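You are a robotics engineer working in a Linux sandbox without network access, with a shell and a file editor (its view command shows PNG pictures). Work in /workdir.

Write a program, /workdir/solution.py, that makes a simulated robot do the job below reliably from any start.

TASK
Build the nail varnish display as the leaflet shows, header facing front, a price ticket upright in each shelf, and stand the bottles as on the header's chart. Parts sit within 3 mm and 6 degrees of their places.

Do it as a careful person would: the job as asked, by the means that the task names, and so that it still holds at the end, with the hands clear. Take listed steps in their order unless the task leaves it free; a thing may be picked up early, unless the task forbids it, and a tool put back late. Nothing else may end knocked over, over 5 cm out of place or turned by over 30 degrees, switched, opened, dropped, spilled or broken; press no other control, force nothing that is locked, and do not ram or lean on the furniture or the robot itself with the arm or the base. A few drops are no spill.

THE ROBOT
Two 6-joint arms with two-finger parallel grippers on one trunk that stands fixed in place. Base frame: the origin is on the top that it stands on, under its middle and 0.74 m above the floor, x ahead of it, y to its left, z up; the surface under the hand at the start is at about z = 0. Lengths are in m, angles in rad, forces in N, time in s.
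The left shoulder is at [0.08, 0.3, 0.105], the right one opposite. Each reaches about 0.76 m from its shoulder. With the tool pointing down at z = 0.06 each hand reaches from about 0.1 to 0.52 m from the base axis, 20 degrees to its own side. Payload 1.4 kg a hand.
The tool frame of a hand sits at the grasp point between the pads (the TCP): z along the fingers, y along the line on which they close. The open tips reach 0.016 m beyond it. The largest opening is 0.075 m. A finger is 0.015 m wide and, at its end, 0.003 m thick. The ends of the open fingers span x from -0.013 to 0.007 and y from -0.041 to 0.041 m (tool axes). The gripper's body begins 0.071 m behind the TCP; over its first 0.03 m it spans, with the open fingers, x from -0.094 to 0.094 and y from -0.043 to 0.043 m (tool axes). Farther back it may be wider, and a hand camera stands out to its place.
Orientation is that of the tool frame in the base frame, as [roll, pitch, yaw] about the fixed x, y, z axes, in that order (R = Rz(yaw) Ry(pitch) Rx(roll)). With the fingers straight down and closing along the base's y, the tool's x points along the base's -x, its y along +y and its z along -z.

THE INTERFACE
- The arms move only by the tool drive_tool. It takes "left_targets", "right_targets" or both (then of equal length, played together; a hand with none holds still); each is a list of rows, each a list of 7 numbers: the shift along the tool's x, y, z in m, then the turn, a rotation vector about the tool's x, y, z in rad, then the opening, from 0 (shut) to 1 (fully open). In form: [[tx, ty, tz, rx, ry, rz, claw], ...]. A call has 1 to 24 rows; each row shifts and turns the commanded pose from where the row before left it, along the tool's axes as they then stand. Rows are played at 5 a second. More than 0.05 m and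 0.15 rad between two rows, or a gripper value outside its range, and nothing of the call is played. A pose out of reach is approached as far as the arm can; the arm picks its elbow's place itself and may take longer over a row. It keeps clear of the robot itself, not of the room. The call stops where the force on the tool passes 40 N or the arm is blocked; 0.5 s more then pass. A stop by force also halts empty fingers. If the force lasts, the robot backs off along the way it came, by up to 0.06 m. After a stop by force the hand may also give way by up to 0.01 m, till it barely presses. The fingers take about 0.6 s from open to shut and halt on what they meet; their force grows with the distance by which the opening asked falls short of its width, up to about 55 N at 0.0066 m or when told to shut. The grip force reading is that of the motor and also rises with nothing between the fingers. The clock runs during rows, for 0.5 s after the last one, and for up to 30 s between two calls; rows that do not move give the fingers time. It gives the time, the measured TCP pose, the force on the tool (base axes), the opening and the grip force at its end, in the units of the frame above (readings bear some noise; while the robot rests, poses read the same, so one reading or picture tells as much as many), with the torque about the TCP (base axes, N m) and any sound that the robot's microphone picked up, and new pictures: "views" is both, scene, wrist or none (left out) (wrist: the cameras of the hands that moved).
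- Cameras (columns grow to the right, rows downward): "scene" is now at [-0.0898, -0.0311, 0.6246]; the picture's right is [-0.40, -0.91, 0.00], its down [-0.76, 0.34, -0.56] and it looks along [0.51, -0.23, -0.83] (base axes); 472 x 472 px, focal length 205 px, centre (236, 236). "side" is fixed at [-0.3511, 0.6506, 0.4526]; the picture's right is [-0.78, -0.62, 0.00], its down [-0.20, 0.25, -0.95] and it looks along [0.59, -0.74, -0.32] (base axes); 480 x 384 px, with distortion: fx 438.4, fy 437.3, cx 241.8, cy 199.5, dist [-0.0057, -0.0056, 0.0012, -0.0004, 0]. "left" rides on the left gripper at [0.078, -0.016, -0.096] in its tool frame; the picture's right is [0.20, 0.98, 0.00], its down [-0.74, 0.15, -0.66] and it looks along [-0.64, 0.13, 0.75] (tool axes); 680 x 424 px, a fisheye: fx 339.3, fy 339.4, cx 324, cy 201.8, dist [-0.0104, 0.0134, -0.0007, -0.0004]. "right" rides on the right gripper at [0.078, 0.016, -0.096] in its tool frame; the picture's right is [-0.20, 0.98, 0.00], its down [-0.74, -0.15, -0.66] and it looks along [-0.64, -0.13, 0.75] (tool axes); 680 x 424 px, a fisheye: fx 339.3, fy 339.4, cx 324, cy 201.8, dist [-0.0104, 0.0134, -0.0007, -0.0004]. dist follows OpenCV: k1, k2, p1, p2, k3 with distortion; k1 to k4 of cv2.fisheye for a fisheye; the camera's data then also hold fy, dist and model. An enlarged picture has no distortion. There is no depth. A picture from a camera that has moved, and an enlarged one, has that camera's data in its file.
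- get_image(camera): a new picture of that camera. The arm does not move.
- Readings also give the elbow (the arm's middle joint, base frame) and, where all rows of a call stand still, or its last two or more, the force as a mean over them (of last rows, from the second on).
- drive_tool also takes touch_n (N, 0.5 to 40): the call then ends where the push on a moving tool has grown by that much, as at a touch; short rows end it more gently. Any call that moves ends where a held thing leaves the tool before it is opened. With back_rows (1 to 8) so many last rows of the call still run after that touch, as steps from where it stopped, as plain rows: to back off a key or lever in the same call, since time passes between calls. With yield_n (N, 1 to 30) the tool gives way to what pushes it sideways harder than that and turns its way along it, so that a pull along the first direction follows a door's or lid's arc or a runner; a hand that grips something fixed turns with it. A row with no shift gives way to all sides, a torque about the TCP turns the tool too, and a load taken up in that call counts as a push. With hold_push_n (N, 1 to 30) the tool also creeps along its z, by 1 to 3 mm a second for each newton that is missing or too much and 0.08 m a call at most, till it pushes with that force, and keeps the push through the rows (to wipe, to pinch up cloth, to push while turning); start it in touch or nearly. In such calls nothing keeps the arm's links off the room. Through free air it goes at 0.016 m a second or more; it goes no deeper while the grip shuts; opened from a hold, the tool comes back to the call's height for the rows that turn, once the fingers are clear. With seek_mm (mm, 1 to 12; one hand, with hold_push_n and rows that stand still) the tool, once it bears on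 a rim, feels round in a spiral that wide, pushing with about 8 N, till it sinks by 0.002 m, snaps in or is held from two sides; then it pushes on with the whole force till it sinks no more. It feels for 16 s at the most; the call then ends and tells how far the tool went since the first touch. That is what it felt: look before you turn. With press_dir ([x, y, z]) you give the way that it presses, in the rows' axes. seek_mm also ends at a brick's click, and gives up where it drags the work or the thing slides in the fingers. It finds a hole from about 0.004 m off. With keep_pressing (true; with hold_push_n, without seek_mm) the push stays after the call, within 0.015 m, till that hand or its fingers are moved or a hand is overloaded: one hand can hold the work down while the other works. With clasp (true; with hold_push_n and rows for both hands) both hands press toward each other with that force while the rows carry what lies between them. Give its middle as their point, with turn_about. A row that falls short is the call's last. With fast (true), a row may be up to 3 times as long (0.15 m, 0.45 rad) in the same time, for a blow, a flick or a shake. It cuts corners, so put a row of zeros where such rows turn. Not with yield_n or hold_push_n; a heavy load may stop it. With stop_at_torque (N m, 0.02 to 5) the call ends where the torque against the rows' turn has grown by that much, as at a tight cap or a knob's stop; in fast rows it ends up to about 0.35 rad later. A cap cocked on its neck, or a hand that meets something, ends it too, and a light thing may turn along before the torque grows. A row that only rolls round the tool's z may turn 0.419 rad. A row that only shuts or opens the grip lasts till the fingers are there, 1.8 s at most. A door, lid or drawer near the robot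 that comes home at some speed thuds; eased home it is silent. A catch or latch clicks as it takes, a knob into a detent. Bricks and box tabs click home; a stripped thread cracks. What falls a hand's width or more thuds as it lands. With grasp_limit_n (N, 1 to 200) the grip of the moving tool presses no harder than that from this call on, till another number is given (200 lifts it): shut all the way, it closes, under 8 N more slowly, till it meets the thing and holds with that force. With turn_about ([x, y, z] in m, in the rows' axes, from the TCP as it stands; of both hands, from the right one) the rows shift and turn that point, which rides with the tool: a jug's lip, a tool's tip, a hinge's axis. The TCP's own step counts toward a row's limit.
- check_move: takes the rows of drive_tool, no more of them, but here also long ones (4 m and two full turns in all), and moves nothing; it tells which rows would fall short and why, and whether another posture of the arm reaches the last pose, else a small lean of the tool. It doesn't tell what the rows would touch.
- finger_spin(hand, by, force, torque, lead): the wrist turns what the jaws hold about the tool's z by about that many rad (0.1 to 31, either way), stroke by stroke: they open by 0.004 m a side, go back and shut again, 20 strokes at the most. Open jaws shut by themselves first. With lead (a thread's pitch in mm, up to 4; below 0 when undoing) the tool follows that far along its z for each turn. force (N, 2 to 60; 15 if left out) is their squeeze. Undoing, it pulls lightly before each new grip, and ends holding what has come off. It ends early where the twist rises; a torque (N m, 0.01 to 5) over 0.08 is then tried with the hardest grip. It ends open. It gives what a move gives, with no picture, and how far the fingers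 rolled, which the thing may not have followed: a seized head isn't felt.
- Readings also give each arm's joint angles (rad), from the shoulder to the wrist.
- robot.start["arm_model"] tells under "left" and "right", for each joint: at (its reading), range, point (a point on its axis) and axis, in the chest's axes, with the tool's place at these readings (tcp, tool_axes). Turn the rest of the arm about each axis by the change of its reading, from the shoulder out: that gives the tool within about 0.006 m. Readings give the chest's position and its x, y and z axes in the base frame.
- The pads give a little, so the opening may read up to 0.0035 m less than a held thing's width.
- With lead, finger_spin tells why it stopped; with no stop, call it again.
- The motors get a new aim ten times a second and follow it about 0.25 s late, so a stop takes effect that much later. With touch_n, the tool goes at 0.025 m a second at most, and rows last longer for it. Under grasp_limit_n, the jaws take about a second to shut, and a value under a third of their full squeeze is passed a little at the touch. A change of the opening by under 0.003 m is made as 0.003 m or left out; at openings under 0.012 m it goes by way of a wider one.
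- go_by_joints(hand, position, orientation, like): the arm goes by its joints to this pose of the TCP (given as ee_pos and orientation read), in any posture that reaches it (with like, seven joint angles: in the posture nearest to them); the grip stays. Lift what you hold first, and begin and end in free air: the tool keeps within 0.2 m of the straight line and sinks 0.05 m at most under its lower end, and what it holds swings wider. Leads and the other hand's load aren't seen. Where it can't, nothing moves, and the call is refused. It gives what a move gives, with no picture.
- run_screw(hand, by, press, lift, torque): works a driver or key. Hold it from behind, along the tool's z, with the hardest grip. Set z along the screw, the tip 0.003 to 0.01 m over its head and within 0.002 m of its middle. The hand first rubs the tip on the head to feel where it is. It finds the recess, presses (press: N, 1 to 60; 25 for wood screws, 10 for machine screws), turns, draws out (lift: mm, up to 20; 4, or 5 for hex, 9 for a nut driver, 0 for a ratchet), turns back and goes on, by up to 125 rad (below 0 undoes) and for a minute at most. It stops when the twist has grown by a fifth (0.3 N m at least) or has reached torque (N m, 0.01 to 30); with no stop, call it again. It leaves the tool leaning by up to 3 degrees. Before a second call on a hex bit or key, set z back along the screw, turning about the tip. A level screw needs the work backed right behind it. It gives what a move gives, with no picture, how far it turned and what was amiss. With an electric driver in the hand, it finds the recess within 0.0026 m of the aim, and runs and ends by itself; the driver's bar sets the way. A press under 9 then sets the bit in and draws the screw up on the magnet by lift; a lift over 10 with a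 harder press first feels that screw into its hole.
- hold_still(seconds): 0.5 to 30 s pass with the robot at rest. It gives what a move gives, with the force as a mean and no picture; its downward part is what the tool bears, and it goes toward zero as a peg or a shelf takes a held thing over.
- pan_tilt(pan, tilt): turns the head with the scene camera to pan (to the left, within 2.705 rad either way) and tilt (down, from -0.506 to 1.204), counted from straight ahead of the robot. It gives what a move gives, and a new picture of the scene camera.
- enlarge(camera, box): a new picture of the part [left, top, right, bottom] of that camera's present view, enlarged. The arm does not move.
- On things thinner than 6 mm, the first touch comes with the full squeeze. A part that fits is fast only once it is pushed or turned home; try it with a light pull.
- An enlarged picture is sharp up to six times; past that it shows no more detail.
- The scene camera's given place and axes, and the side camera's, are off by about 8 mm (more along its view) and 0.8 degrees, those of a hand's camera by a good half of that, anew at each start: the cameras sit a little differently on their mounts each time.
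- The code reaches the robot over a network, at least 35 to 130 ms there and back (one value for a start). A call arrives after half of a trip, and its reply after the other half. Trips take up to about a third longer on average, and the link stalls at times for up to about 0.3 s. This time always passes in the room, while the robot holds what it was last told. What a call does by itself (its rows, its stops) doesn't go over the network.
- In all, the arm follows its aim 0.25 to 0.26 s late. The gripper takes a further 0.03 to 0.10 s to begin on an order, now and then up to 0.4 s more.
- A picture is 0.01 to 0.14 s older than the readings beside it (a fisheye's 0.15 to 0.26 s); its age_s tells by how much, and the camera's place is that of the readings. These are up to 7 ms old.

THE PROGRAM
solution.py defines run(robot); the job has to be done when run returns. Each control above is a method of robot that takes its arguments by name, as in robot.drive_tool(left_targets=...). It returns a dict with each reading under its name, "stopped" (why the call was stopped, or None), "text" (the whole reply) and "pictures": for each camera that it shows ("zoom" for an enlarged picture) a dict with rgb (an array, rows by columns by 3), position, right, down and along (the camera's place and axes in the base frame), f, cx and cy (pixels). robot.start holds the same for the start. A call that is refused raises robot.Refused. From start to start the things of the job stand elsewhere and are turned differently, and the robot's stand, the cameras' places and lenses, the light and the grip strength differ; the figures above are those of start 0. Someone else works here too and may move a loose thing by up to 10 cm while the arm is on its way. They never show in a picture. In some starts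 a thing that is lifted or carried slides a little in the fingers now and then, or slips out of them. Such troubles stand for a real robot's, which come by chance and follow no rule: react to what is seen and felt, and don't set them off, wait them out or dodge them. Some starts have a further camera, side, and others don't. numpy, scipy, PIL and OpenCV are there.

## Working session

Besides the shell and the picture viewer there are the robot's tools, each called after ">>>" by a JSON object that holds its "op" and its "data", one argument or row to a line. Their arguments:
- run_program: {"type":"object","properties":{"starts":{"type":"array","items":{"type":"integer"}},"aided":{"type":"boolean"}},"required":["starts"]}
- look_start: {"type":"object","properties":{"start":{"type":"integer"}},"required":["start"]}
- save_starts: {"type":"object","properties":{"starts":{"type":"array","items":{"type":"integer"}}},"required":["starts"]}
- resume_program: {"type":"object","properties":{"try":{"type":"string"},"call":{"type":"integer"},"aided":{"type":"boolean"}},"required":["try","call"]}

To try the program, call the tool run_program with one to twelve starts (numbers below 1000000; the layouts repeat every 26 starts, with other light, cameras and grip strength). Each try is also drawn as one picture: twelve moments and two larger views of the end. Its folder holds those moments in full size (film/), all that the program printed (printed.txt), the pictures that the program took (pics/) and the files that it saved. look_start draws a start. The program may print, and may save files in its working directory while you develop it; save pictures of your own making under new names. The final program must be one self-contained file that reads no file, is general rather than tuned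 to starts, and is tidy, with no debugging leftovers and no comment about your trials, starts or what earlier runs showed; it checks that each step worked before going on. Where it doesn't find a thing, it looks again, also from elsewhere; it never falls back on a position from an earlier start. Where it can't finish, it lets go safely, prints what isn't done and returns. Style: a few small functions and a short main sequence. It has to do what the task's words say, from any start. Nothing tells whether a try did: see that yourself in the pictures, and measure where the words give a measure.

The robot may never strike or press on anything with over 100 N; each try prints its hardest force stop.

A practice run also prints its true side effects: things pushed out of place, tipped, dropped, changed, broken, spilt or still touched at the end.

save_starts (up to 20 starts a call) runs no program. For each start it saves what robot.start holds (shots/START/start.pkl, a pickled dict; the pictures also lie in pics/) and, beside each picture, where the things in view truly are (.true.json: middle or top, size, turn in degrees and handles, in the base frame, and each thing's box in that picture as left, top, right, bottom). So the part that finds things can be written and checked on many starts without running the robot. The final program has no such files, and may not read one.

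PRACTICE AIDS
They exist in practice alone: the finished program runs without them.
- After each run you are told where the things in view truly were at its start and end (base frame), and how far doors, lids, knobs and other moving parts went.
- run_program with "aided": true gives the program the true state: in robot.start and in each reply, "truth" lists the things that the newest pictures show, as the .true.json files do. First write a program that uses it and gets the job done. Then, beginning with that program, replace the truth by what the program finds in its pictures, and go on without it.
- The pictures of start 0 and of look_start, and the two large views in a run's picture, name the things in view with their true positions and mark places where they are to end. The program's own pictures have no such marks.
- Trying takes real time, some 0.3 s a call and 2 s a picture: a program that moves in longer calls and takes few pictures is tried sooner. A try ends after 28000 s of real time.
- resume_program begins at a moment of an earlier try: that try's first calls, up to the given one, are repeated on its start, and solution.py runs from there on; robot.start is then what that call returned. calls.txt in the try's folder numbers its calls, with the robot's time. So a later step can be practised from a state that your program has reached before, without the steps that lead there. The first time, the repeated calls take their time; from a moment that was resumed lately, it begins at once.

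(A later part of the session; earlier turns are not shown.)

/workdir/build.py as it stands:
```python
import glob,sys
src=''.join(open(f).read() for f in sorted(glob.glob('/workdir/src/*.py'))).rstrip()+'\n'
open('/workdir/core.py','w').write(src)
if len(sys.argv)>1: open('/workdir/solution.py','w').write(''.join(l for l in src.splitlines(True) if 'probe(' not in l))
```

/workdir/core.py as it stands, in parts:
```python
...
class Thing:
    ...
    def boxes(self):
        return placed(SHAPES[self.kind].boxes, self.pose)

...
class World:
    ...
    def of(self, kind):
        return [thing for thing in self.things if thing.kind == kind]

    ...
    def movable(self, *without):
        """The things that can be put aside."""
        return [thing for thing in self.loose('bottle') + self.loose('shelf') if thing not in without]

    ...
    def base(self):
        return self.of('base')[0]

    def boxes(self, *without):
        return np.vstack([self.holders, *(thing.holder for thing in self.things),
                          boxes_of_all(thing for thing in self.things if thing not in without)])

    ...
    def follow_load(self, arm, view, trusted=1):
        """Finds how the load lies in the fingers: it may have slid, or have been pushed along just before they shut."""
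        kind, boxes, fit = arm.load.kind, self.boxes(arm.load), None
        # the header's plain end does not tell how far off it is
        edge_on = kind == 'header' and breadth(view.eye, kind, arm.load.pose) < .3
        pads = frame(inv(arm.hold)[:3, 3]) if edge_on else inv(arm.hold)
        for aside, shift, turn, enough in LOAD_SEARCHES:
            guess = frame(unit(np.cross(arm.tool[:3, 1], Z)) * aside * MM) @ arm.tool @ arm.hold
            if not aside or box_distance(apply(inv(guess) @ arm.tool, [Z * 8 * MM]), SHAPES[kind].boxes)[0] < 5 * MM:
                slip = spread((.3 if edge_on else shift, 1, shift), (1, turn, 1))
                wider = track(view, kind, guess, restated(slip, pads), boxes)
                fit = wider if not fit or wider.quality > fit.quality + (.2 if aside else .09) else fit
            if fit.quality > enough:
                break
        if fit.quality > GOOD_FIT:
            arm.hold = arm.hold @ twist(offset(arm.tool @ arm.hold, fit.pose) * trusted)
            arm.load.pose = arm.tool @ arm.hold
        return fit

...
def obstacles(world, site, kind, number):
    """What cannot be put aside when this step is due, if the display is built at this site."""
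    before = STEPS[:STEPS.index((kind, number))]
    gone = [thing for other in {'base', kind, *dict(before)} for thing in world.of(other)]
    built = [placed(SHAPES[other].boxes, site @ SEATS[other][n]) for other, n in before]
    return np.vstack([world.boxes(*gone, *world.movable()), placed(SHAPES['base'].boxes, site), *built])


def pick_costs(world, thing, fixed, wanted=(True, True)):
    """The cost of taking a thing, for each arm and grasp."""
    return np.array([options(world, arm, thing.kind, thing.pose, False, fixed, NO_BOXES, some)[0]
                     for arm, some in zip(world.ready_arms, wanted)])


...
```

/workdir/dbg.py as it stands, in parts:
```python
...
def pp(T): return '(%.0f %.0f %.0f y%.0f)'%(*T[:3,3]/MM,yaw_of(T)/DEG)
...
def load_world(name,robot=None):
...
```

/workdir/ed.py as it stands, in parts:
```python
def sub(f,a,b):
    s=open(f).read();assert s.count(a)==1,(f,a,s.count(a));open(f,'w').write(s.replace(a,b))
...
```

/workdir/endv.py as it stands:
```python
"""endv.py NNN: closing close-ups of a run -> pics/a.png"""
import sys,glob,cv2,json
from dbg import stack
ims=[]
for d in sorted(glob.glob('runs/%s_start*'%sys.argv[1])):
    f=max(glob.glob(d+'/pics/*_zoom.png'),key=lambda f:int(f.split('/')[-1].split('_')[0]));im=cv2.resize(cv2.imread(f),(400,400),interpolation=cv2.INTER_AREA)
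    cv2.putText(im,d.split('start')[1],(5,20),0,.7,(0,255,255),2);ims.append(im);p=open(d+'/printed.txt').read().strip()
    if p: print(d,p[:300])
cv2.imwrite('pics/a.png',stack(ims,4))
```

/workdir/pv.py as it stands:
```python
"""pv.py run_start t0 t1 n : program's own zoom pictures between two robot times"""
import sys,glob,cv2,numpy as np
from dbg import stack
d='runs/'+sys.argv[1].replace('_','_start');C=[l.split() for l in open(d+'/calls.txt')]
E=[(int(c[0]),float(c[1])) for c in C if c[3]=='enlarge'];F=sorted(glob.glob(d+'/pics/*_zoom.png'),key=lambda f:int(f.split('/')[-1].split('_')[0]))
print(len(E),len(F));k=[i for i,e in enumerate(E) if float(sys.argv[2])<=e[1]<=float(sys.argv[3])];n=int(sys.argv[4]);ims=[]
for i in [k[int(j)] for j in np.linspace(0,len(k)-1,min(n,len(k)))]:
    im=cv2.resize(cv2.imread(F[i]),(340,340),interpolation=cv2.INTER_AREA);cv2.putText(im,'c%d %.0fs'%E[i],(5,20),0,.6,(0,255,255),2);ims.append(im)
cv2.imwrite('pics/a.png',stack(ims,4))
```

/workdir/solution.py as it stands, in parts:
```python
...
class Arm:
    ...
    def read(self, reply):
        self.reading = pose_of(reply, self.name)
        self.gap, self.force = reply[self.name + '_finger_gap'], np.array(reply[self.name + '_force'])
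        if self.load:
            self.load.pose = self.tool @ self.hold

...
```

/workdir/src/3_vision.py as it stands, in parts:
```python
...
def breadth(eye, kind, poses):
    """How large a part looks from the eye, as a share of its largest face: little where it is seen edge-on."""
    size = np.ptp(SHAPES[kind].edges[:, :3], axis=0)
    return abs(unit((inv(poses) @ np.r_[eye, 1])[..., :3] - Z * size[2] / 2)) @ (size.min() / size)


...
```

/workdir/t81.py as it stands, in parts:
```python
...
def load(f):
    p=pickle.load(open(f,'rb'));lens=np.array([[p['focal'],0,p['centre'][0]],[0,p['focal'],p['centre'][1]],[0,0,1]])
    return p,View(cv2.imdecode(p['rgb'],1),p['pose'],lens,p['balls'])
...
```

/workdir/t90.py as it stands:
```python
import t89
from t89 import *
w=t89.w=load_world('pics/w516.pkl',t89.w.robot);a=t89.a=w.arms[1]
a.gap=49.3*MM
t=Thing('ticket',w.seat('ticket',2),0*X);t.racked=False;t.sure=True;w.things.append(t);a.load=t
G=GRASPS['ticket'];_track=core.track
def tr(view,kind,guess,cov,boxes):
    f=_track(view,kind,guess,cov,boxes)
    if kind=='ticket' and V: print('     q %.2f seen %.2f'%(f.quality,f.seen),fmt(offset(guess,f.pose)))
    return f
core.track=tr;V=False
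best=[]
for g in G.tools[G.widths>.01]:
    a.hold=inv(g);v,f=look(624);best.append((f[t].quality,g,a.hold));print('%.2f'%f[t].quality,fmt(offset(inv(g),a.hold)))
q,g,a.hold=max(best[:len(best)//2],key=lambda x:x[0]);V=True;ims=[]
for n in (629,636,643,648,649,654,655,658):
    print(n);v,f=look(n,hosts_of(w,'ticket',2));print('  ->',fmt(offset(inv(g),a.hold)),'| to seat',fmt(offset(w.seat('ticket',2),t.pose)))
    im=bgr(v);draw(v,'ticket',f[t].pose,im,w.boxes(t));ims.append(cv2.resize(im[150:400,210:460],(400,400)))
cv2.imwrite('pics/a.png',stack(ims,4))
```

```bash
cd /workdir && cp src_v3/2_parts.py src_v3/3_vision.py src/ && python3 - <<'E'
from ed import *
sub(W,"""        # the header's plain end does not tell how far off it is
        edge_on = kind == 'header' and breadth(view.eye, kind, arm.load.pose) < .3
""","""        broad = breadth(view.eye, kind, arm.load.pose) > .3
        edge_on = kind == 'header' and not broad  # its plain end does not tell how far off it is
        faint = kind == 'ticket' and broad  # its inner edges hardly show, so even a true fit is weak
""")
sub(W,"            if fit.quality > enough:\n","            if fit.quality > enough - .25 * faint:\n")
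E
python3 build.py; sed -i 's/for n in (629,636,643,648,649,654,655,658)/for n in (629,636,643,648,649,654,655,658,665,670,675,712,744,779,812,827)/' t90.py; python3 t90.py | tail -50; python3 - <<'E'
from dbg import *
import off
w=load_world('pics/r0.pkl');w.site=w.base.pose
print([(pp(t.pose),pick_costs(w,t,w.boxes(*w.movable())).min(1),pick_costs(w,t,obstacles(w,w.site,'shelf',2)).min(1)) for t in w.of('shelf')])
E
```

```text
     q 0.61 seen 0.86 -0.0 -0.3 0.2 -0.7 0.1 0.1
  -> 1.4 -14.0 1.9 -21.8 -0.0 -0.0 | to seat -1.1 -1.3 23.7 0.1 8.1 0.3
643
     q 0.55 seen 0.57 0.0 0.1 -0.4 -0.4 -0.0 0.1
  -> 1.4 -14.0 1.5 -22.2 -0.0 0.1 | to seat 0.4 -0.8 2.0 -0.6 8.6 0.4
648
     q 0.69 seen 0.89 0.0 0.2 0.1 0.4 0.1 0.1
  -> 1.4 -13.8 1.5 -21.8 0.1 0.3 | to seat 5.7 14.7 27.5 26.7 3.6 5.2
649
     q 0.70 seen 0.88 -0.0 -0.1 0.1 0.1 0.1 0.1
  -> 1.4 -13.9 1.7 -21.8 0.2 0.4 | to seat 5.6 14.6 27.6 26.8 3.6 5.3
654
     q 0.67 seen 0.83 -0.0 0.1 -0.0 0.5 -0.1 -0.1
  -> 1.4 -13.7 1.6 -21.3 0.1 0.3 | to seat -59.0 469.3 5.5 23.7 20.1 47.5
655
     q 0.66 seen 0.84 0.0 -0.0 0.0 0.1 -0.0 -0.1
  -> 1.4 -13.8 1.6 -21.2 0.1 0.3 | to seat -59.0 469.3 5.5 23.8 20.2 47.4
658
     q 0.71 seen 0.82 -0.0 -0.2 0.2 -0.2 -0.1 -0.0
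  -> 1.4 -13.9 1.9 -21.4 -0.0 0.2 | to seat -48.7 461.4 2.3 10.7 -3.7 51.2
665
     q 0.65 seen 0.88 -0.0 0.0 -0.0 -0.1 0.1 -0.1
  -> 1.3 -13.9 1.8 -21.5 0.1 0.2 | to seat -44.9 458.7 -4.8 7.6 -5.0 51.2
670
     q 0.62 seen 0.85 -0.1 -0.1 0.1 0.2 0.1 -0.2
  -> 1.3 -13.9 2.0 -21.3 0.1 -0.0 | to seat -46.0 459.9 -16.9 8.0 -4.8 51.2
675
     q 0.63 seen 0.87 0.0 0.0 -0.0 -0.1 -0.0 -0.0
  -> 1.3 -13.9 1.9 -21.4 0.1 -0.0 | to seat -44.5 458.5 -15.2 8.0 -5.3 51.0
712
     q 0.43 seen 0.84 -0.0 0.1 0.2 0.4 0.1 -0.1
     q 0.43 seen 0.83 -0.0 0.1 0.3 0.6 0.1 -0.1
     q 0.42 seen 0.84 -0.0 0.0 0.3 0.7 0.1 -0.1
  -> 1.3 -13.9 1.9 -21.4 0.1 -0.0 | to seat -50.1 459.7 -21.6 8.3 -5.6 51.1
744
     q 0.64 seen 0.84 -0.1 -0.3 0.3 -0.5 0.2 -0.2
  -> 1.2 -14.0 2.3 -21.9 0.2 -0.3 | to seat -47.1 460.4 -15.3 8.1 -5.2 51.0
779
     q 0.20 seen 0.84 -0.0 -4.9 2.8 -3.9 -0.2 0.0
     q 0.31 seen 0.90 -0.7 -7.7 3.5 -11.6 1.0 -0.4
     q 0.44 seen 0.90 -1.3 -10.8 3.8 -22.7 2.6 -0.4
  -> 1.2 -14.0 2.3 -21.9 0.2 -0.3 | to seat -53.8 467.9 -12.9 29.0 -0.1 55.2
812
     q 0.18 seen 0.80 -1.3 0.5 2.0 -0.2 1.1 -0.4
     q 0.38 seen 0.92 -1.1 -9.1 3.5 -16.0 2.0 -0.5
     q 0.49 seen 0.88 -1.3 -10.0 3.8 -19.7 2.8 -0.7
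  -> -0.2 -21.9 9.6 -41.6 3.0 -1.5 | to seat -44.9 457.8 -2.8 -0.4 7.5 55.1
827
     q 0.60 seen 0.91 0.7 -2.6 -0.0 -2.8 -0.4 -0.2
  -> 0.5 -23.9 11.3 -44.4 2.6 -1.4 | to seat -46.5 459.8 -18.5 -0.6 7.1 55.9
[('(571 63 -4 y-176)', array([1.489, 1.662]), array([1.489, 1.662])), ('(359 369 -0 y112)', array([0.691,   inf]), array([0.691,   inf])), ('(246 274 0 y-78)', array([0.705, 1.147]), array([0.705, 4.356]))]
```

View /workdir/pics/a.png

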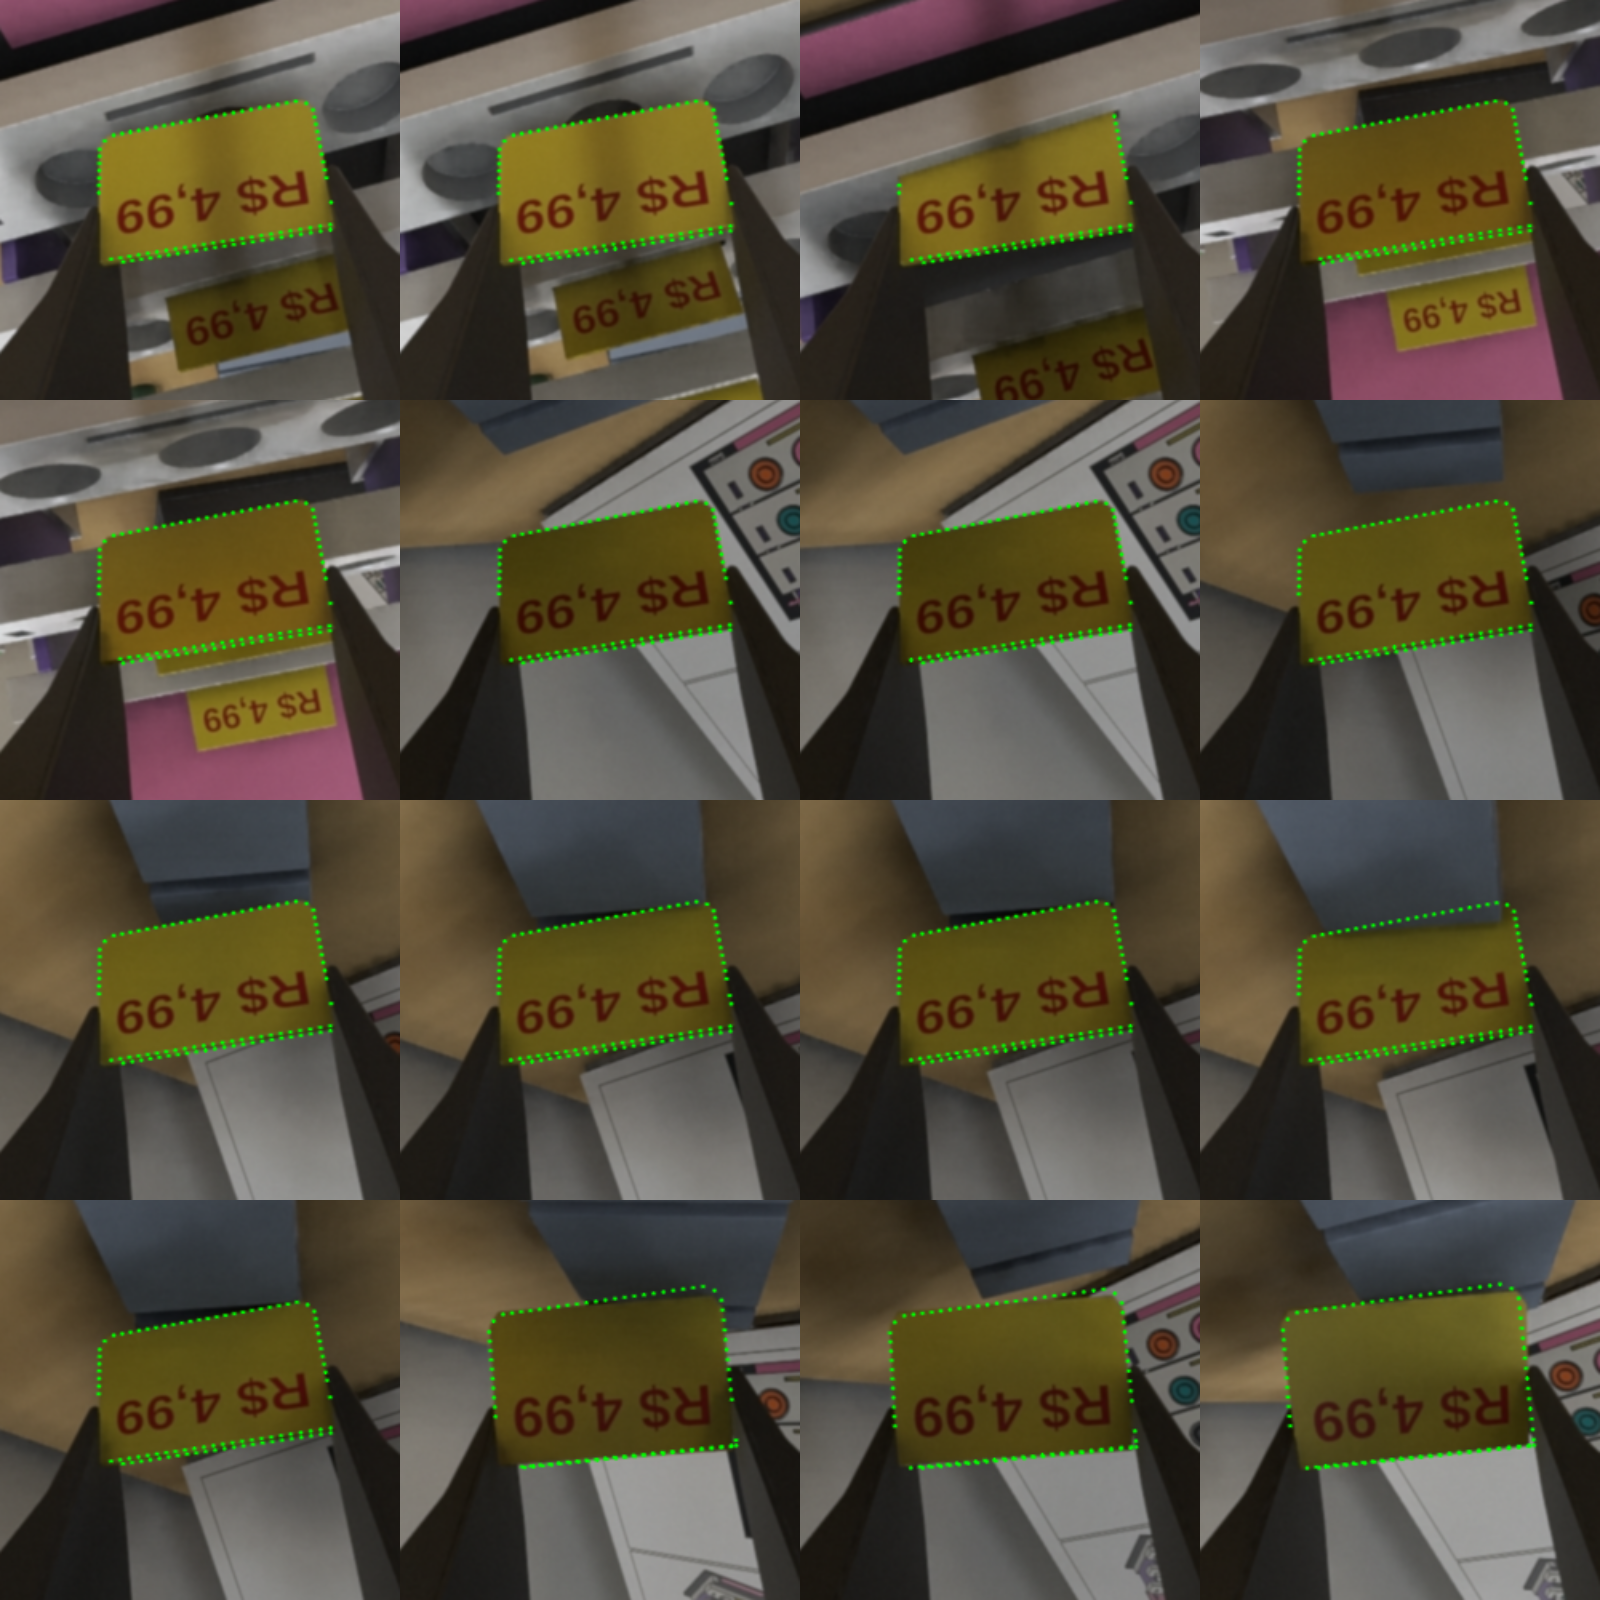

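```bash
cd /workdir && python3 build.py x && cp solution.py final_v4.py && diff final_v3.py final_v4.py; awk 'length>120' solution.py | wc -l; python3 -c "import ast;ast.parse(open('solution.py').read())"
```

```text
1108,1109c1108,1110
<         # the header's plain end does not tell how far off it is
<         edge_on = kind == 'header' and breadth(view.eye, kind, arm.load.pose) < .3
---
>         broad = breadth(view.eye, kind, arm.load.pose) > .3
>         edge_on = kind == 'header' and not broad  # its plain end does not tell how far off it is
>         faint = kind == 'ticket' and broad  # its inner edges hardly show, so even a true fit is weak
1117c1118
<             if fit.quality > enough:
---
>             if fit.quality > enough - .25 * faint:
1446a1448
>     pose = raised(pose, max(0, rest_height(kind) - pose[2, 3]))  # seen from afar, it may seem sunk into the table
1540a1543
>         thing.sure, thing.vagueness = False, np.inf
0
```

>>> {"op": "run_program", "data": {
  "starts": [591,594,517,518,519,520,521,522]
}}

```text
start 591: the program ran to its end; ended at 1645 s after 1100 calls; force stops 0; side effects: none; picture: runs/059_start591/film.png
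truly, at the start (base frame, m): black display base middle [0.298, 0.041, 0.013], turned -89.0 degrees; purple stepped side middle [0.415, -0.108, 0.062], turned -97.0 degrees; purple stepped side middle [0.408, -0.164, 0.062], turned -97.0 degrees; white shelf bar middle [0.241, 0.273, 0.008], turned -78.0 degrees; white shelf bar middle [0.353, 0.37, 0.008], turned 113.0 degrees; white shelf bar middle [0.565, 0.067, 0.008], turned -175.0 degrees; pink header card middle [0.536, 0.228, 0.074], turned -67.0 degrees; yellow price ticket middle [0.375, -0.302, 0.023], turned -81.0 degrees; yellow price ticket middle [0.425, -0.294, 0.023], turned -81.0 degrees; yellow price ticket middle [0.474, -0.287, 0.023], turned -81.0 degrees; red nail varnish middle [0.173, -0.178, 0.033], turned -64.0 degrees; pink nail varnish middle [0.292, -0.228, 0.033], turned -80.0 degrees; orange nail varnish middle [0.164, -0.251, 0.033], turned -85.0 degrees; yellow nail varnish middle [0.285, -0.102, 0.033], turned -81.0 degrees; green nail varnish middle [0.168, -0.06, 0.033], turned -128.0 degrees; teal nail varnish middle [0.292, -0.283, 0.033], turned 45.0 degrees
truly, at the end (base frame, m): black display base middle [0.298, 0.041, 0.013], turned -89.0 degrees; purple stepped side middle [0.296, 0.111, 0.063], turned -89.0 degrees; purple stepped side middle [0.3, -0.029, 0.063], turned -89.0 degrees; white shelf bar middle [0.242, 0.039, 0.039], turned -89.0 degrees; white shelf bar middle [0.288, 0.04, 0.067], turned -88.0 degrees; white shelf bar middle [0.334, 0.042, 0.095], turned -88.0 degrees; pink header card middle [0.367, 0.043, 0.159], turned -88.0 degrees; yellow price ticket middle [0.319, 0.041, 0.109], turned 92.0 degrees; yellow price ticket middle [0.227,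 0.038, 0.053], turned 91.0 degrees; yellow price ticket middle [0.272, 0.039, 0.081], turned 92.0 degrees; red nail varnish middle [0.248, 0.08, 0.069], turned -161.0 degrees; pink nail varnish middle [0.248, 0.04, 0.069], turned -136.0 degrees; orange nail varnish middle [0.249, 0.0, 0.069], turned 11.0 degrees; yellow nail varnish middle [0.294, 0.081, 0.097], turned -152.0 degrees; green nail varnish middle [0.295, 0.04, 0.097], turned -157.0 degrees; teal nail varnish middle [0.296, 0.0, 0.097], turned 10.0 degrees

start 594: the program ran to its end; ended at 1895 s after 1211 calls; force stops 0; side effects: none; picture: runs/059_start594/film.png
truly, at the start (base frame, m): black display base middle [0.393, -0.317, 0.013], turned -176.0 degrees; purple stepped side middle [0.434, -0.456, 0.062], turned -95.0 degrees; purple stepped side middle [0.429, -0.512, 0.062], turned -95.0 degrees; white shelf bar middle [0.113, -0.101, 0.008], turned -67.0 degrees; white shelf bar middle [0.373, -0.087, 0.008], turned -87.0 degrees; white shelf bar middle [0.58, -0.079, 0.008], turned 88.0 degrees; pink header card middle [0.512, -0.064, 0.074], turned -86.0 degrees; yellow price ticket middle [0.383, -0.636, 0.023], turned -126.0 degrees; yellow price ticket middle [0.423, -0.665, 0.023], turned -126.0 degrees; yellow price ticket middle [0.464, -0.694, 0.023], turned -126.0 degrees; red nail varnish middle [0.183, -0.57, 0.033], turned 27.0 degrees; pink nail varnish middle [0.107, -0.51, 0.033], turned -105.0 degrees; orange nail varnish middle [0.109, -0.636, 0.033], turned -54.0 degrees; yellow nail varnish middle [0.192, -0.419, 0.033], turned -112.0 degrees; green nail varnish middle [0.273, -0.443, 0.033], turned -110.0 degrees; teal nail varnish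 middle [0.306, -0.57, 0.033], turned 154.0 degrees
truly, at the end (base frame, m): black display base middle [0.393, -0.317, 0.013], turned -176.0 degrees; purple stepped side middle [0.463, -0.313, 0.063], turned -176.0 degrees; purple stepped side middle [0.323, -0.322, 0.063], turned -176.0 degrees; white shelf bar middle [0.389, -0.261, 0.039], turned -176.0 degrees; white shelf bar middle [0.392, -0.308, 0.067], turned -176.0 degrees; white shelf bar middle [0.396, -0.354, 0.095], turned -176.0 degrees; pink header card middle [0.398, -0.387, 0.159], turned -176.0 degrees; yellow price ticket middle [0.395, -0.338, 0.109], turned 4.0 degrees; yellow price ticket middle [0.391, -0.292, 0.081], turned -176.0 degrees; yellow price ticket middle [0.389, -0.246, 0.052], turned -175.0 degrees; red nail varnish middle [0.43, -0.264, 0.069], turned 97.0 degrees; pink nail varnish middle [0.389, -0.266, 0.069], turned 67.0 degrees; orange nail varnish middle [0.35, -0.27, 0.069], turned 46.0 degrees; yellow nail varnish middle [0.433, -0.31, 0.097], turned 155.0 degrees; green nail varnish middle [0.393, -0.313, 0.097], turned 152.0 degrees; teal nail varnish middle [0.353, -0.317, 0.097], turned 121.0 degrees

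start 517: the program ran to its end; ended at 1478 s after 879 calls; force stops 0; side effects: none; picture: runs/059_start517/film.png
truly, at the start (base frame, m): black display base middle [0.356, 0.031, 0.013], turned 11.0 degrees; purple stepped side middle [0.422, -0.16, 0.062], turned -102.0 degrees; purple stepped side middle [0.411, -0.215, 0.062], turned -102.0 degrees; white shelf bar middle [0.143, 0.005, 0.008], turned 129.0 degrees; white shelf bar middle [0.245, 0.252, 0.008], turned 81.0 degrees; white shelf bar middle [0.614, 0.059, 0.008], turned -80.0 degrees; pink header card middle [0.49, 0.229, 0.074], turned -91.0 degrees; yellow price ticket middle [0.379, -0.328, 0.023], turned -72.0 degrees; yellow price ticket middle [0.426, -0.313, 0.023], turned -72.0 degrees; yellow price ticket middle [0.474, -0.298, 0.023], turned -72.0 degrees; red nail varnish middle [0.284, -0.26, 0.033], turned -93.0 degrees; pink nail varnish middle [0.18, -0.191, 0.033], turned -126.0 degrees; orange nail varnish middle [0.205, -0.398, 0.033], turned 136.0 degrees; yellow nail varnish middle [0.284, -0.114, 0.033], turned 37.0 degrees; green nail varnish middle [0.159, -0.108, 0.033], turned -73.0 degrees; teal nail varnish middle [0.286, -0.317, 0.033], turned -92.0 degrees
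truly, at the end (base frame, m): black display base middle [0.356, 0.031, 0.013], turned 11.0 degrees; purple stepped side middle [0.425, 0.045, 0.063], turned 11.0 degrees; purple stepped side middle [0.288, 0.018, 0.063], turned 11.0 degrees; white shelf bar middle [0.367, -0.023, 0.039], turned 11.0 degrees; white shelf bar middle [0.359, 0.022, 0.067], turned 11.0 degrees; white shelf bar middle [0.35, 0.066, 0.095], turned 11.0 degrees; pink header card middle [0.34, 0.114, 0.085], turned 13.0 degrees; yellow price ticket middle [0.379, -0.328, 0.023], turned -72.0 degrees; yellow price ticket middle [0.426, -0.313, 0.023], turned -72.0 degrees; yellow price ticket middle [0.474, -0.298, 0.023], turned -72.0 degrees; red nail varnish middle [0.284, -0.26, 0.033], turned -93.0 degrees; pink nail varnish middle [0.18, -0.191, 0.033], turned -126.0 degrees; orange nail varnish middle [0.205, -0.398, 0.033], turned 136.0 degrees; yellow nail varnish middle [0.284, -0.114, 0.033], turned 37.0 degrees; green nail varnish middle [0.159, -0.108, 0.033], turned -73.0 degrees; teal nail varnish middle [0.286, -0.317, 0.033], turned -92.0 degrees
Stopped: not found: header
Not done: header 1, ticket 1, ticket 2, ticket 3, bottle 1, bottle 2, bottle 3, bottle 4, bottle 5, bottle 6, bottle 7, bottle 8, bottle 9

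start 518: the program ran to its end; ended at 1857 s after 1215 calls; force stops 0; side effects: none; picture: runs/059_start518/film.png
truly, at the start (base frame, m): black display base middle [0.22, 0.075, 0.013], turned -6.0 degrees; purple stepped side middle [0.426, -0.083, 0.062], turned -95.0 degrees; purple stepped side middle [0.421, -0.138, 0.062], turned -95.0 degrees; white shelf bar middle [0.258, 0.378, 0.008], turned 39.0 degrees; white shelf bar middle [0.609, 0.171, 0.008], turned -90.0 degrees; white shelf bar middle [0.395, 0.369, 0.008], turned -101.0 degrees; pink header card middle [0.52, 0.34, 0.074], turned -71.0 degrees; yellow price ticket middle [0.404, -0.237, 0.023], turned -114.0 degrees; yellow price ticket middle [0.45, -0.258, 0.023], turned -114.0 degrees; yellow price ticket middle [0.496, -0.278, 0.023], turned -114.0 degrees; red nail varnish middle [0.194, -0.145, 0.033], turned -84.0 degrees; pink nail varnish middle [0.131, -0.075, 0.033], turned 55.0 degrees; orange nail varnish middle [0.143, -0.198, 0.033], turned -117.0 degrees; yellow nail varnish middle [0.411, 0.04, 0.033], turned 118.0 degrees; green nail varnish middle [0.251, -0.053, 0.033], turned -103.0 degrees; teal nail varnish middle [0.328, -0.18, 0.033], turned -100.0 degrees
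truly, at the end (base frame, m): black display base middle [0.22, 0.075, 0.013], turned -6.0 degrees; purple stepped side middle [0.289, 0.068, 0.063], turned -6.0 degrees; purple stepped side middle [0.15, 0.083, 0.063], turned -6.0 degrees; white shelf bar middle [0.214, 0.02, 0.039], turned -6.0 degrees; white shelf bar middle [0.224, 0.112, 0.095], turned -6.0 degrees; white shelf bar middle [0.218, 0.066, 0.067], turned -6.0 degrees; pink header card middle [0.227, 0.144, 0.159], turned -6.0 degrees; yellow price ticket middle [0.216, 0.051, 0.081], turned -6.0 degrees; yellow price ticket middle [0.222, 0.096, 0.109], turned 174.0 degrees; yellow price ticket middle [0.214, 0.004, 0.053], turned 174.0 degrees; red nail varnish middle [0.176, 0.031, 0.069], turned -107.0 degrees; pink nail varnish middle [0.216, 0.027, 0.069], turned 10.0 degrees; orange nail varnish middle [0.256, 0.022, 0.069], turned -141.0 degrees; yellow nail varnish middle [0.18, 0.077, 0.097], turned 129.0 degrees; green nail varnish middle [0.218, 0.072, 0.097], turned -113.0 degrees; teal nail varnish middle [0.259, 0.068, 0.097], turned -37.0 degrees

start 519: the program ran to its end; ended at 2114 s after 1394 calls; force stops 0; side effects: none; picture: runs/059_start519/film.png
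truly, at the start (base frame, m): black display base middle [0.36, 0.142, 0.013], turned 172.0 degrees; purple stepped side middle [0.43, -0.062, 0.062], turned -75.0 degrees; purple stepped side middle [0.444, -0.116, 0.062], turned -75.0 degrees; white shelf bar middle [0.132, 0.148, 0.008], turned 30.0 degrees; white shelf bar middle [0.386, 0.406, 0.008], turned 93.0 degrees; white shelf bar middle [0.573, 0.175, 0.008], turned -4.0 degrees; pink header card middle [0.476, 0.357, 0.074], turned -101.0 degrees; yellow price ticket middle [0.383, -0.243, 0.023], turned -82.0 degrees; yellow price ticket middle [0.432, -0.236, 0.023], turned -82.0 degrees; yellow price ticket middle [0.482, -0.228, 0.023], turned -82.0 degrees; red nail varnish middle [0.329, -0.148, 0.033], turned -95.0 degrees; pink nail varnish middle [0.247, -0.165, 0.033], turned 127.0 degrees; orange nail varnish middle [0.225, -0.308, 0.033], turned -105.0 degrees; yellow nail varnish middle [0.308, 0.006, 0.033], turned -104.0 degrees; green nail varnish middle [0.227, -0.012, 0.033], turned -117.0 degrees; teal nail varnish middle [0.199, -0.16, 0.033], turned -101.0 degrees
truly, at the end (base frame, m): black display base middle [0.355, 0.139, 0.013], turned -172.0 degrees; purple stepped side middle [0.424, 0.148, 0.063], turned -172.0 degrees; purple stepped side middle [0.285, 0.129, 0.063], turned -172.0 degrees; white shelf bar middle [0.346, 0.193, 0.039], turned -172.0 degrees; white shelf bar middle [0.353, 0.148, 0.067], turned -172.0 degrees; white shelf bar middle [0.359, 0.102, 0.095], turned -172.0 degrees; pink header card middle [0.364, 0.07, 0.159], turned -172.0 degrees; yellow price ticket middle [0.356, 0.117, 0.109], turned 8.0 degrees; yellow price ticket middle [0.351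, 0.164, 0.081], turned -172.0 degrees; yellow price ticket middle [0.343, 0.209, 0.053], turned -172.0 degrees; red nail varnish middle [0.388, 0.192, 0.069], turned -96.0 degrees; pink nail varnish middle [0.347, 0.187, 0.069], turned 132.0 degrees; orange nail varnish middle [0.307, 0.181, 0.069], turned -21.0 degrees; yellow nail varnish middle [0.395, 0.147, 0.097], turned 160.0 degrees; green nail varnish middle [0.355, 0.141, 0.097], turned -165.0 degrees; teal nail varnish middle [0.315, 0.136, 0.097], turned -135.0 degrees

start 520: the program ran to its end; ended at 1671 s after 1145 calls; force stops 0; side effects: none; picture: runs/059_start520/film.png
truly, at the start (base frame, m): black display base middle [0.393, -0.201, 0.013], turned -102.0 degrees; purple stepped side middle [0.425, -0.385, 0.062], turned -82.0 degrees; purple stepped side middle [0.433, -0.44, 0.062], turned -82.0 degrees; white shelf bar middle [0.173, 0.124, 0.008], turned -158.0 degrees; white shelf bar middle [0.099, -0.14, 0.008], turned -52.0 degrees; white shelf bar middle [0.401, 0.06, 0.008], turned -76.0 degrees; pink header card middle [0.536, -0.007, 0.074], turned -96.0 degrees; yellow price ticket middle [0.364, -0.518, 0.023], turned -104.0 degrees; yellow price ticket middle [0.413, -0.53, 0.023], turned -104.0 degrees; yellow price ticket middle [0.461, -0.541, 0.023], turned -104.0 degrees; red nail varnish middle [0.176, -0.35, 0.033], turned -105.0 degrees; pink nail varnish middle [0.128, -0.396, 0.033], turned 103.0 degrees; orange nail varnish middle [0.265, -0.487, 0.033], turned -86.0 degrees; yellow nail varnish middle [0.252, -0.281, 0.033], turned -73.0 degrees; green nail varnish middle [0.23, -0.332, 0.033], turned -85.0 degrees; teal nail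 varnish middle [0.306, -0.561, 0.033], turned -38.0 degrees
truly, at the end (base frame, m): black display base middle [0.393, -0.201, 0.013], turned -102.0 degrees; purple stepped side middle [0.407, -0.132, 0.063], turned -102.0 degrees; purple stepped side middle [0.379, -0.27, 0.063], turned -102.0 degrees; white shelf bar middle [0.338, -0.19, 0.039], turned -101.0 degrees; white shelf bar middle [0.383, -0.2, 0.067], turned -102.0 degrees; white shelf bar middle [0.429, -0.209, 0.095], turned -101.0 degrees; pink header card middle [0.461, -0.215, 0.159], turned -101.0 degrees; yellow price ticket middle [0.414, -0.205, 0.109], turned 79.0 degrees; yellow price ticket middle [0.322, -0.186, 0.053], turned 79.0 degrees; yellow price ticket middle [0.369, -0.196, 0.081], turned 78.0 degrees; red nail varnish middle [0.352, -0.151, 0.069], turned -4.0 degrees; pink nail varnish middle [0.344, -0.192, 0.069], turned -120.0 degrees; orange nail varnish middle [0.337, -0.231, 0.069], turned 0.0 degrees; yellow nail varnish middle [0.398, -0.162, 0.097], turned -47.0 degrees; green nail varnish middle [0.39, -0.201, 0.097], turned -127.0 degrees; teal nail varnish middle [0.382, -0.24, 0.097], turned 50.0 degrees

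start 521: the program ran to its end; ended at 1520 s after 1032 calls; force stops 0; side effects: none; picture: runs/059_start521/film.png
truly, at the start (base frame, m): black display base middle [0.247, -0.011, 0.013], turned 2.0 degrees; purple stepped side middle [0.414, -0.15, 0.062], turned -91.0 degrees; purple stepped side middle [0.413, -0.206, 0.062], turned -91.0 degrees; white shelf bar middle [0.426, -0.009, 0.008], turned 66.0 degrees; white shelf bar middle [0.329, 0.237, 0.008], turned -84.0 degrees; white shelf bar middle [0.413, 0.242, 0.008], turned -91.0 degrees; pink header card middle [0.524, 0.226, 0.074], turned -91.0 degrees; yellow price ticket middle [0.356, -0.356, 0.023], turned -97.0 degrees; yellow price ticket middle [0.406, -0.362, 0.023], turned -97.0 degrees; yellow price ticket middle [0.455, -0.369, 0.023], turned -97.0 degrees; red nail varnish middle [0.301, -0.264, 0.033], turned 61.0 degrees; pink nail varnish middle [0.155, -0.179, 0.033], turned -95.0 degrees; orange nail varnish middle [0.207, -0.377, 0.033], turned -156.0 degrees; yellow nail varnish middle [0.281, -0.151, 0.033], turned -82.0 degrees; green nail varnish middle [0.198, -0.151, 0.033], turned -101.0 degrees; teal nail varnish middle [0.186, -0.307, 0.033], turned -103.0 degrees
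truly, at the end (base frame, m): black display base middle [0.247, -0.011, 0.013], turned 2.0 degrees; purple stepped side middle [0.317, -0.008, 0.063], turned 2.0 degrees; purple stepped side middle [0.177, -0.013, 0.063], turned 2.0 degrees; white shelf bar middle [0.248, -0.066, 0.039], turned 2.0 degrees; white shelf bar middle [0.246, 0.026, 0.095], turned 2.0 degrees; white shelf bar middle [0.247, -0.02, 0.067], turned 2.0 degrees; pink header card middle [0.245, 0.059, 0.159], turned 2.0 degrees; yellow price ticket middle [0.248, 0.011, 0.109], turned 2.0 degrees; yellow price ticket middle [0.25, -0.082, 0.053], turned -178.0 degrees; yellow price ticket middle [0.248, -0.035, 0.081], turned -178.0 degrees; red nail varnish middle [0.209, -0.061, 0.069], turned -174.0 degrees; pink nail varnish middle [0.249, -0.059, 0.069], turned -11.0 degrees; orange nail varnish middle [0.289, -0.058, 0.069], turned 4.0 degrees; yellow nail varnish middle [0.207, -0.015, 0.097], turned -88.0 degrees; green nail varnish middle [0.247, -0.013, 0.097], turned -27.0 degrees; teal nail varnish middle [0.287, -0.011, 0.097], turned 142.0 degrees

start 522: the program ran to its end; ended at 1680 s after 1127 calls; force stops 0; side effects: none; picture: runs/059_start522/film.png
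truly, at the start (base frame, m): black display base middle [0.31, -0.213, 0.013], turned 0.0 degrees; purple stepped side middle [0.436, -0.379, 0.062], turned -92.0 degrees; purple stepped side middle [0.435, -0.435, 0.062], turned -92.0 degrees; white shelf bar middle [0.115, -0.061, 0.008], turned 80.0 degrees; white shelf bar middle [0.264, -0.033, 0.008], turned 27.0 degrees; white shelf bar middle [0.524, -0.159, 0.008], turned -32.0 degrees; pink header card middle [0.41, 0.036, 0.074], turned -95.0 degrees; yellow price ticket middle [0.397, -0.504, 0.023], turned -106.0 degrees; yellow price ticket middle [0.446, -0.518, 0.023], turned -106.0 degrees; yellow price ticket middle [0.494, -0.531, 0.023], turned -106.0 degrees; red nail varnish middle [0.344, -0.502, 0.033], turned -112.0 degrees; pink nail varnish middle [0.142, -0.354, 0.033], turned -69.0 degrees; orange nail varnish middle [0.148, -0.587, 0.033], turned -118.0 degrees; yellow nail varnish middle [0.31, -0.347, 0.033], turned 96.0 degrees; green nail varnish middle [0.149, -0.257, 0.033], turned -57.0 degrees; teal nail varnish middle [0.297, -0.547, 0.033], turned -114.0 degrees
truly, at the end (base frame, m): black display base middle [0.31, -0.213, 0.013], turned 0.0 degrees; purple stepped side middle [0.241, -0.212, 0.063], turned 0.0 degrees; purple stepped side middle [0.381, -0.213, 0.063], turned 0.0 degrees; white shelf bar middle [0.311, -0.222, 0.067], turned -1.0 degrees; white shelf bar middle [0.309, -0.268, 0.039], turned -1.0 degrees; white shelf bar middle [0.311, -0.175, 0.095], turned 0.0 degrees; pink header card middle [0.311, -0.143, 0.159], turned 0.0 degrees; yellow price ticket middle [0.312, -0.191, 0.109], turned 0.0 degrees; yellow price ticket middle [0.311, -0.237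, 0.081], turned 179.0 degrees; yellow price ticket middle [0.31, -0.284, 0.053], turned 179.0 degrees; red nail varnish middle [0.27, -0.261, 0.069], turned -50.0 degrees; pink nail varnish middle [0.309, -0.261, 0.069], turned -105.0 degrees; orange nail varnish middle [0.349, -0.263, 0.069], turned 114.0 degrees; yellow nail varnish middle [0.272, -0.215, 0.097], turned 120.0 degrees; green nail varnish middle [0.311, -0.216, 0.097], turned -135.0 degrees; teal nail varnish middle [0.352, -0.217, 0.097], turned -76.0 degrees
```

```bash
cd /workdir; python3 endv.py 059; cp pics/a.png pics/b.png; python3 pv.py 059_517 600 1100 24
```

```text
runs/059_start517 Stopped: not found: header
Not done: header 1, ticket 1, ticket 2, ticket 3, bottle 1, bottle 2, bottle 3, bottle 4, bottle 5, bottle 6, bottle 7, bottle 8, bottle 9
199 199
```

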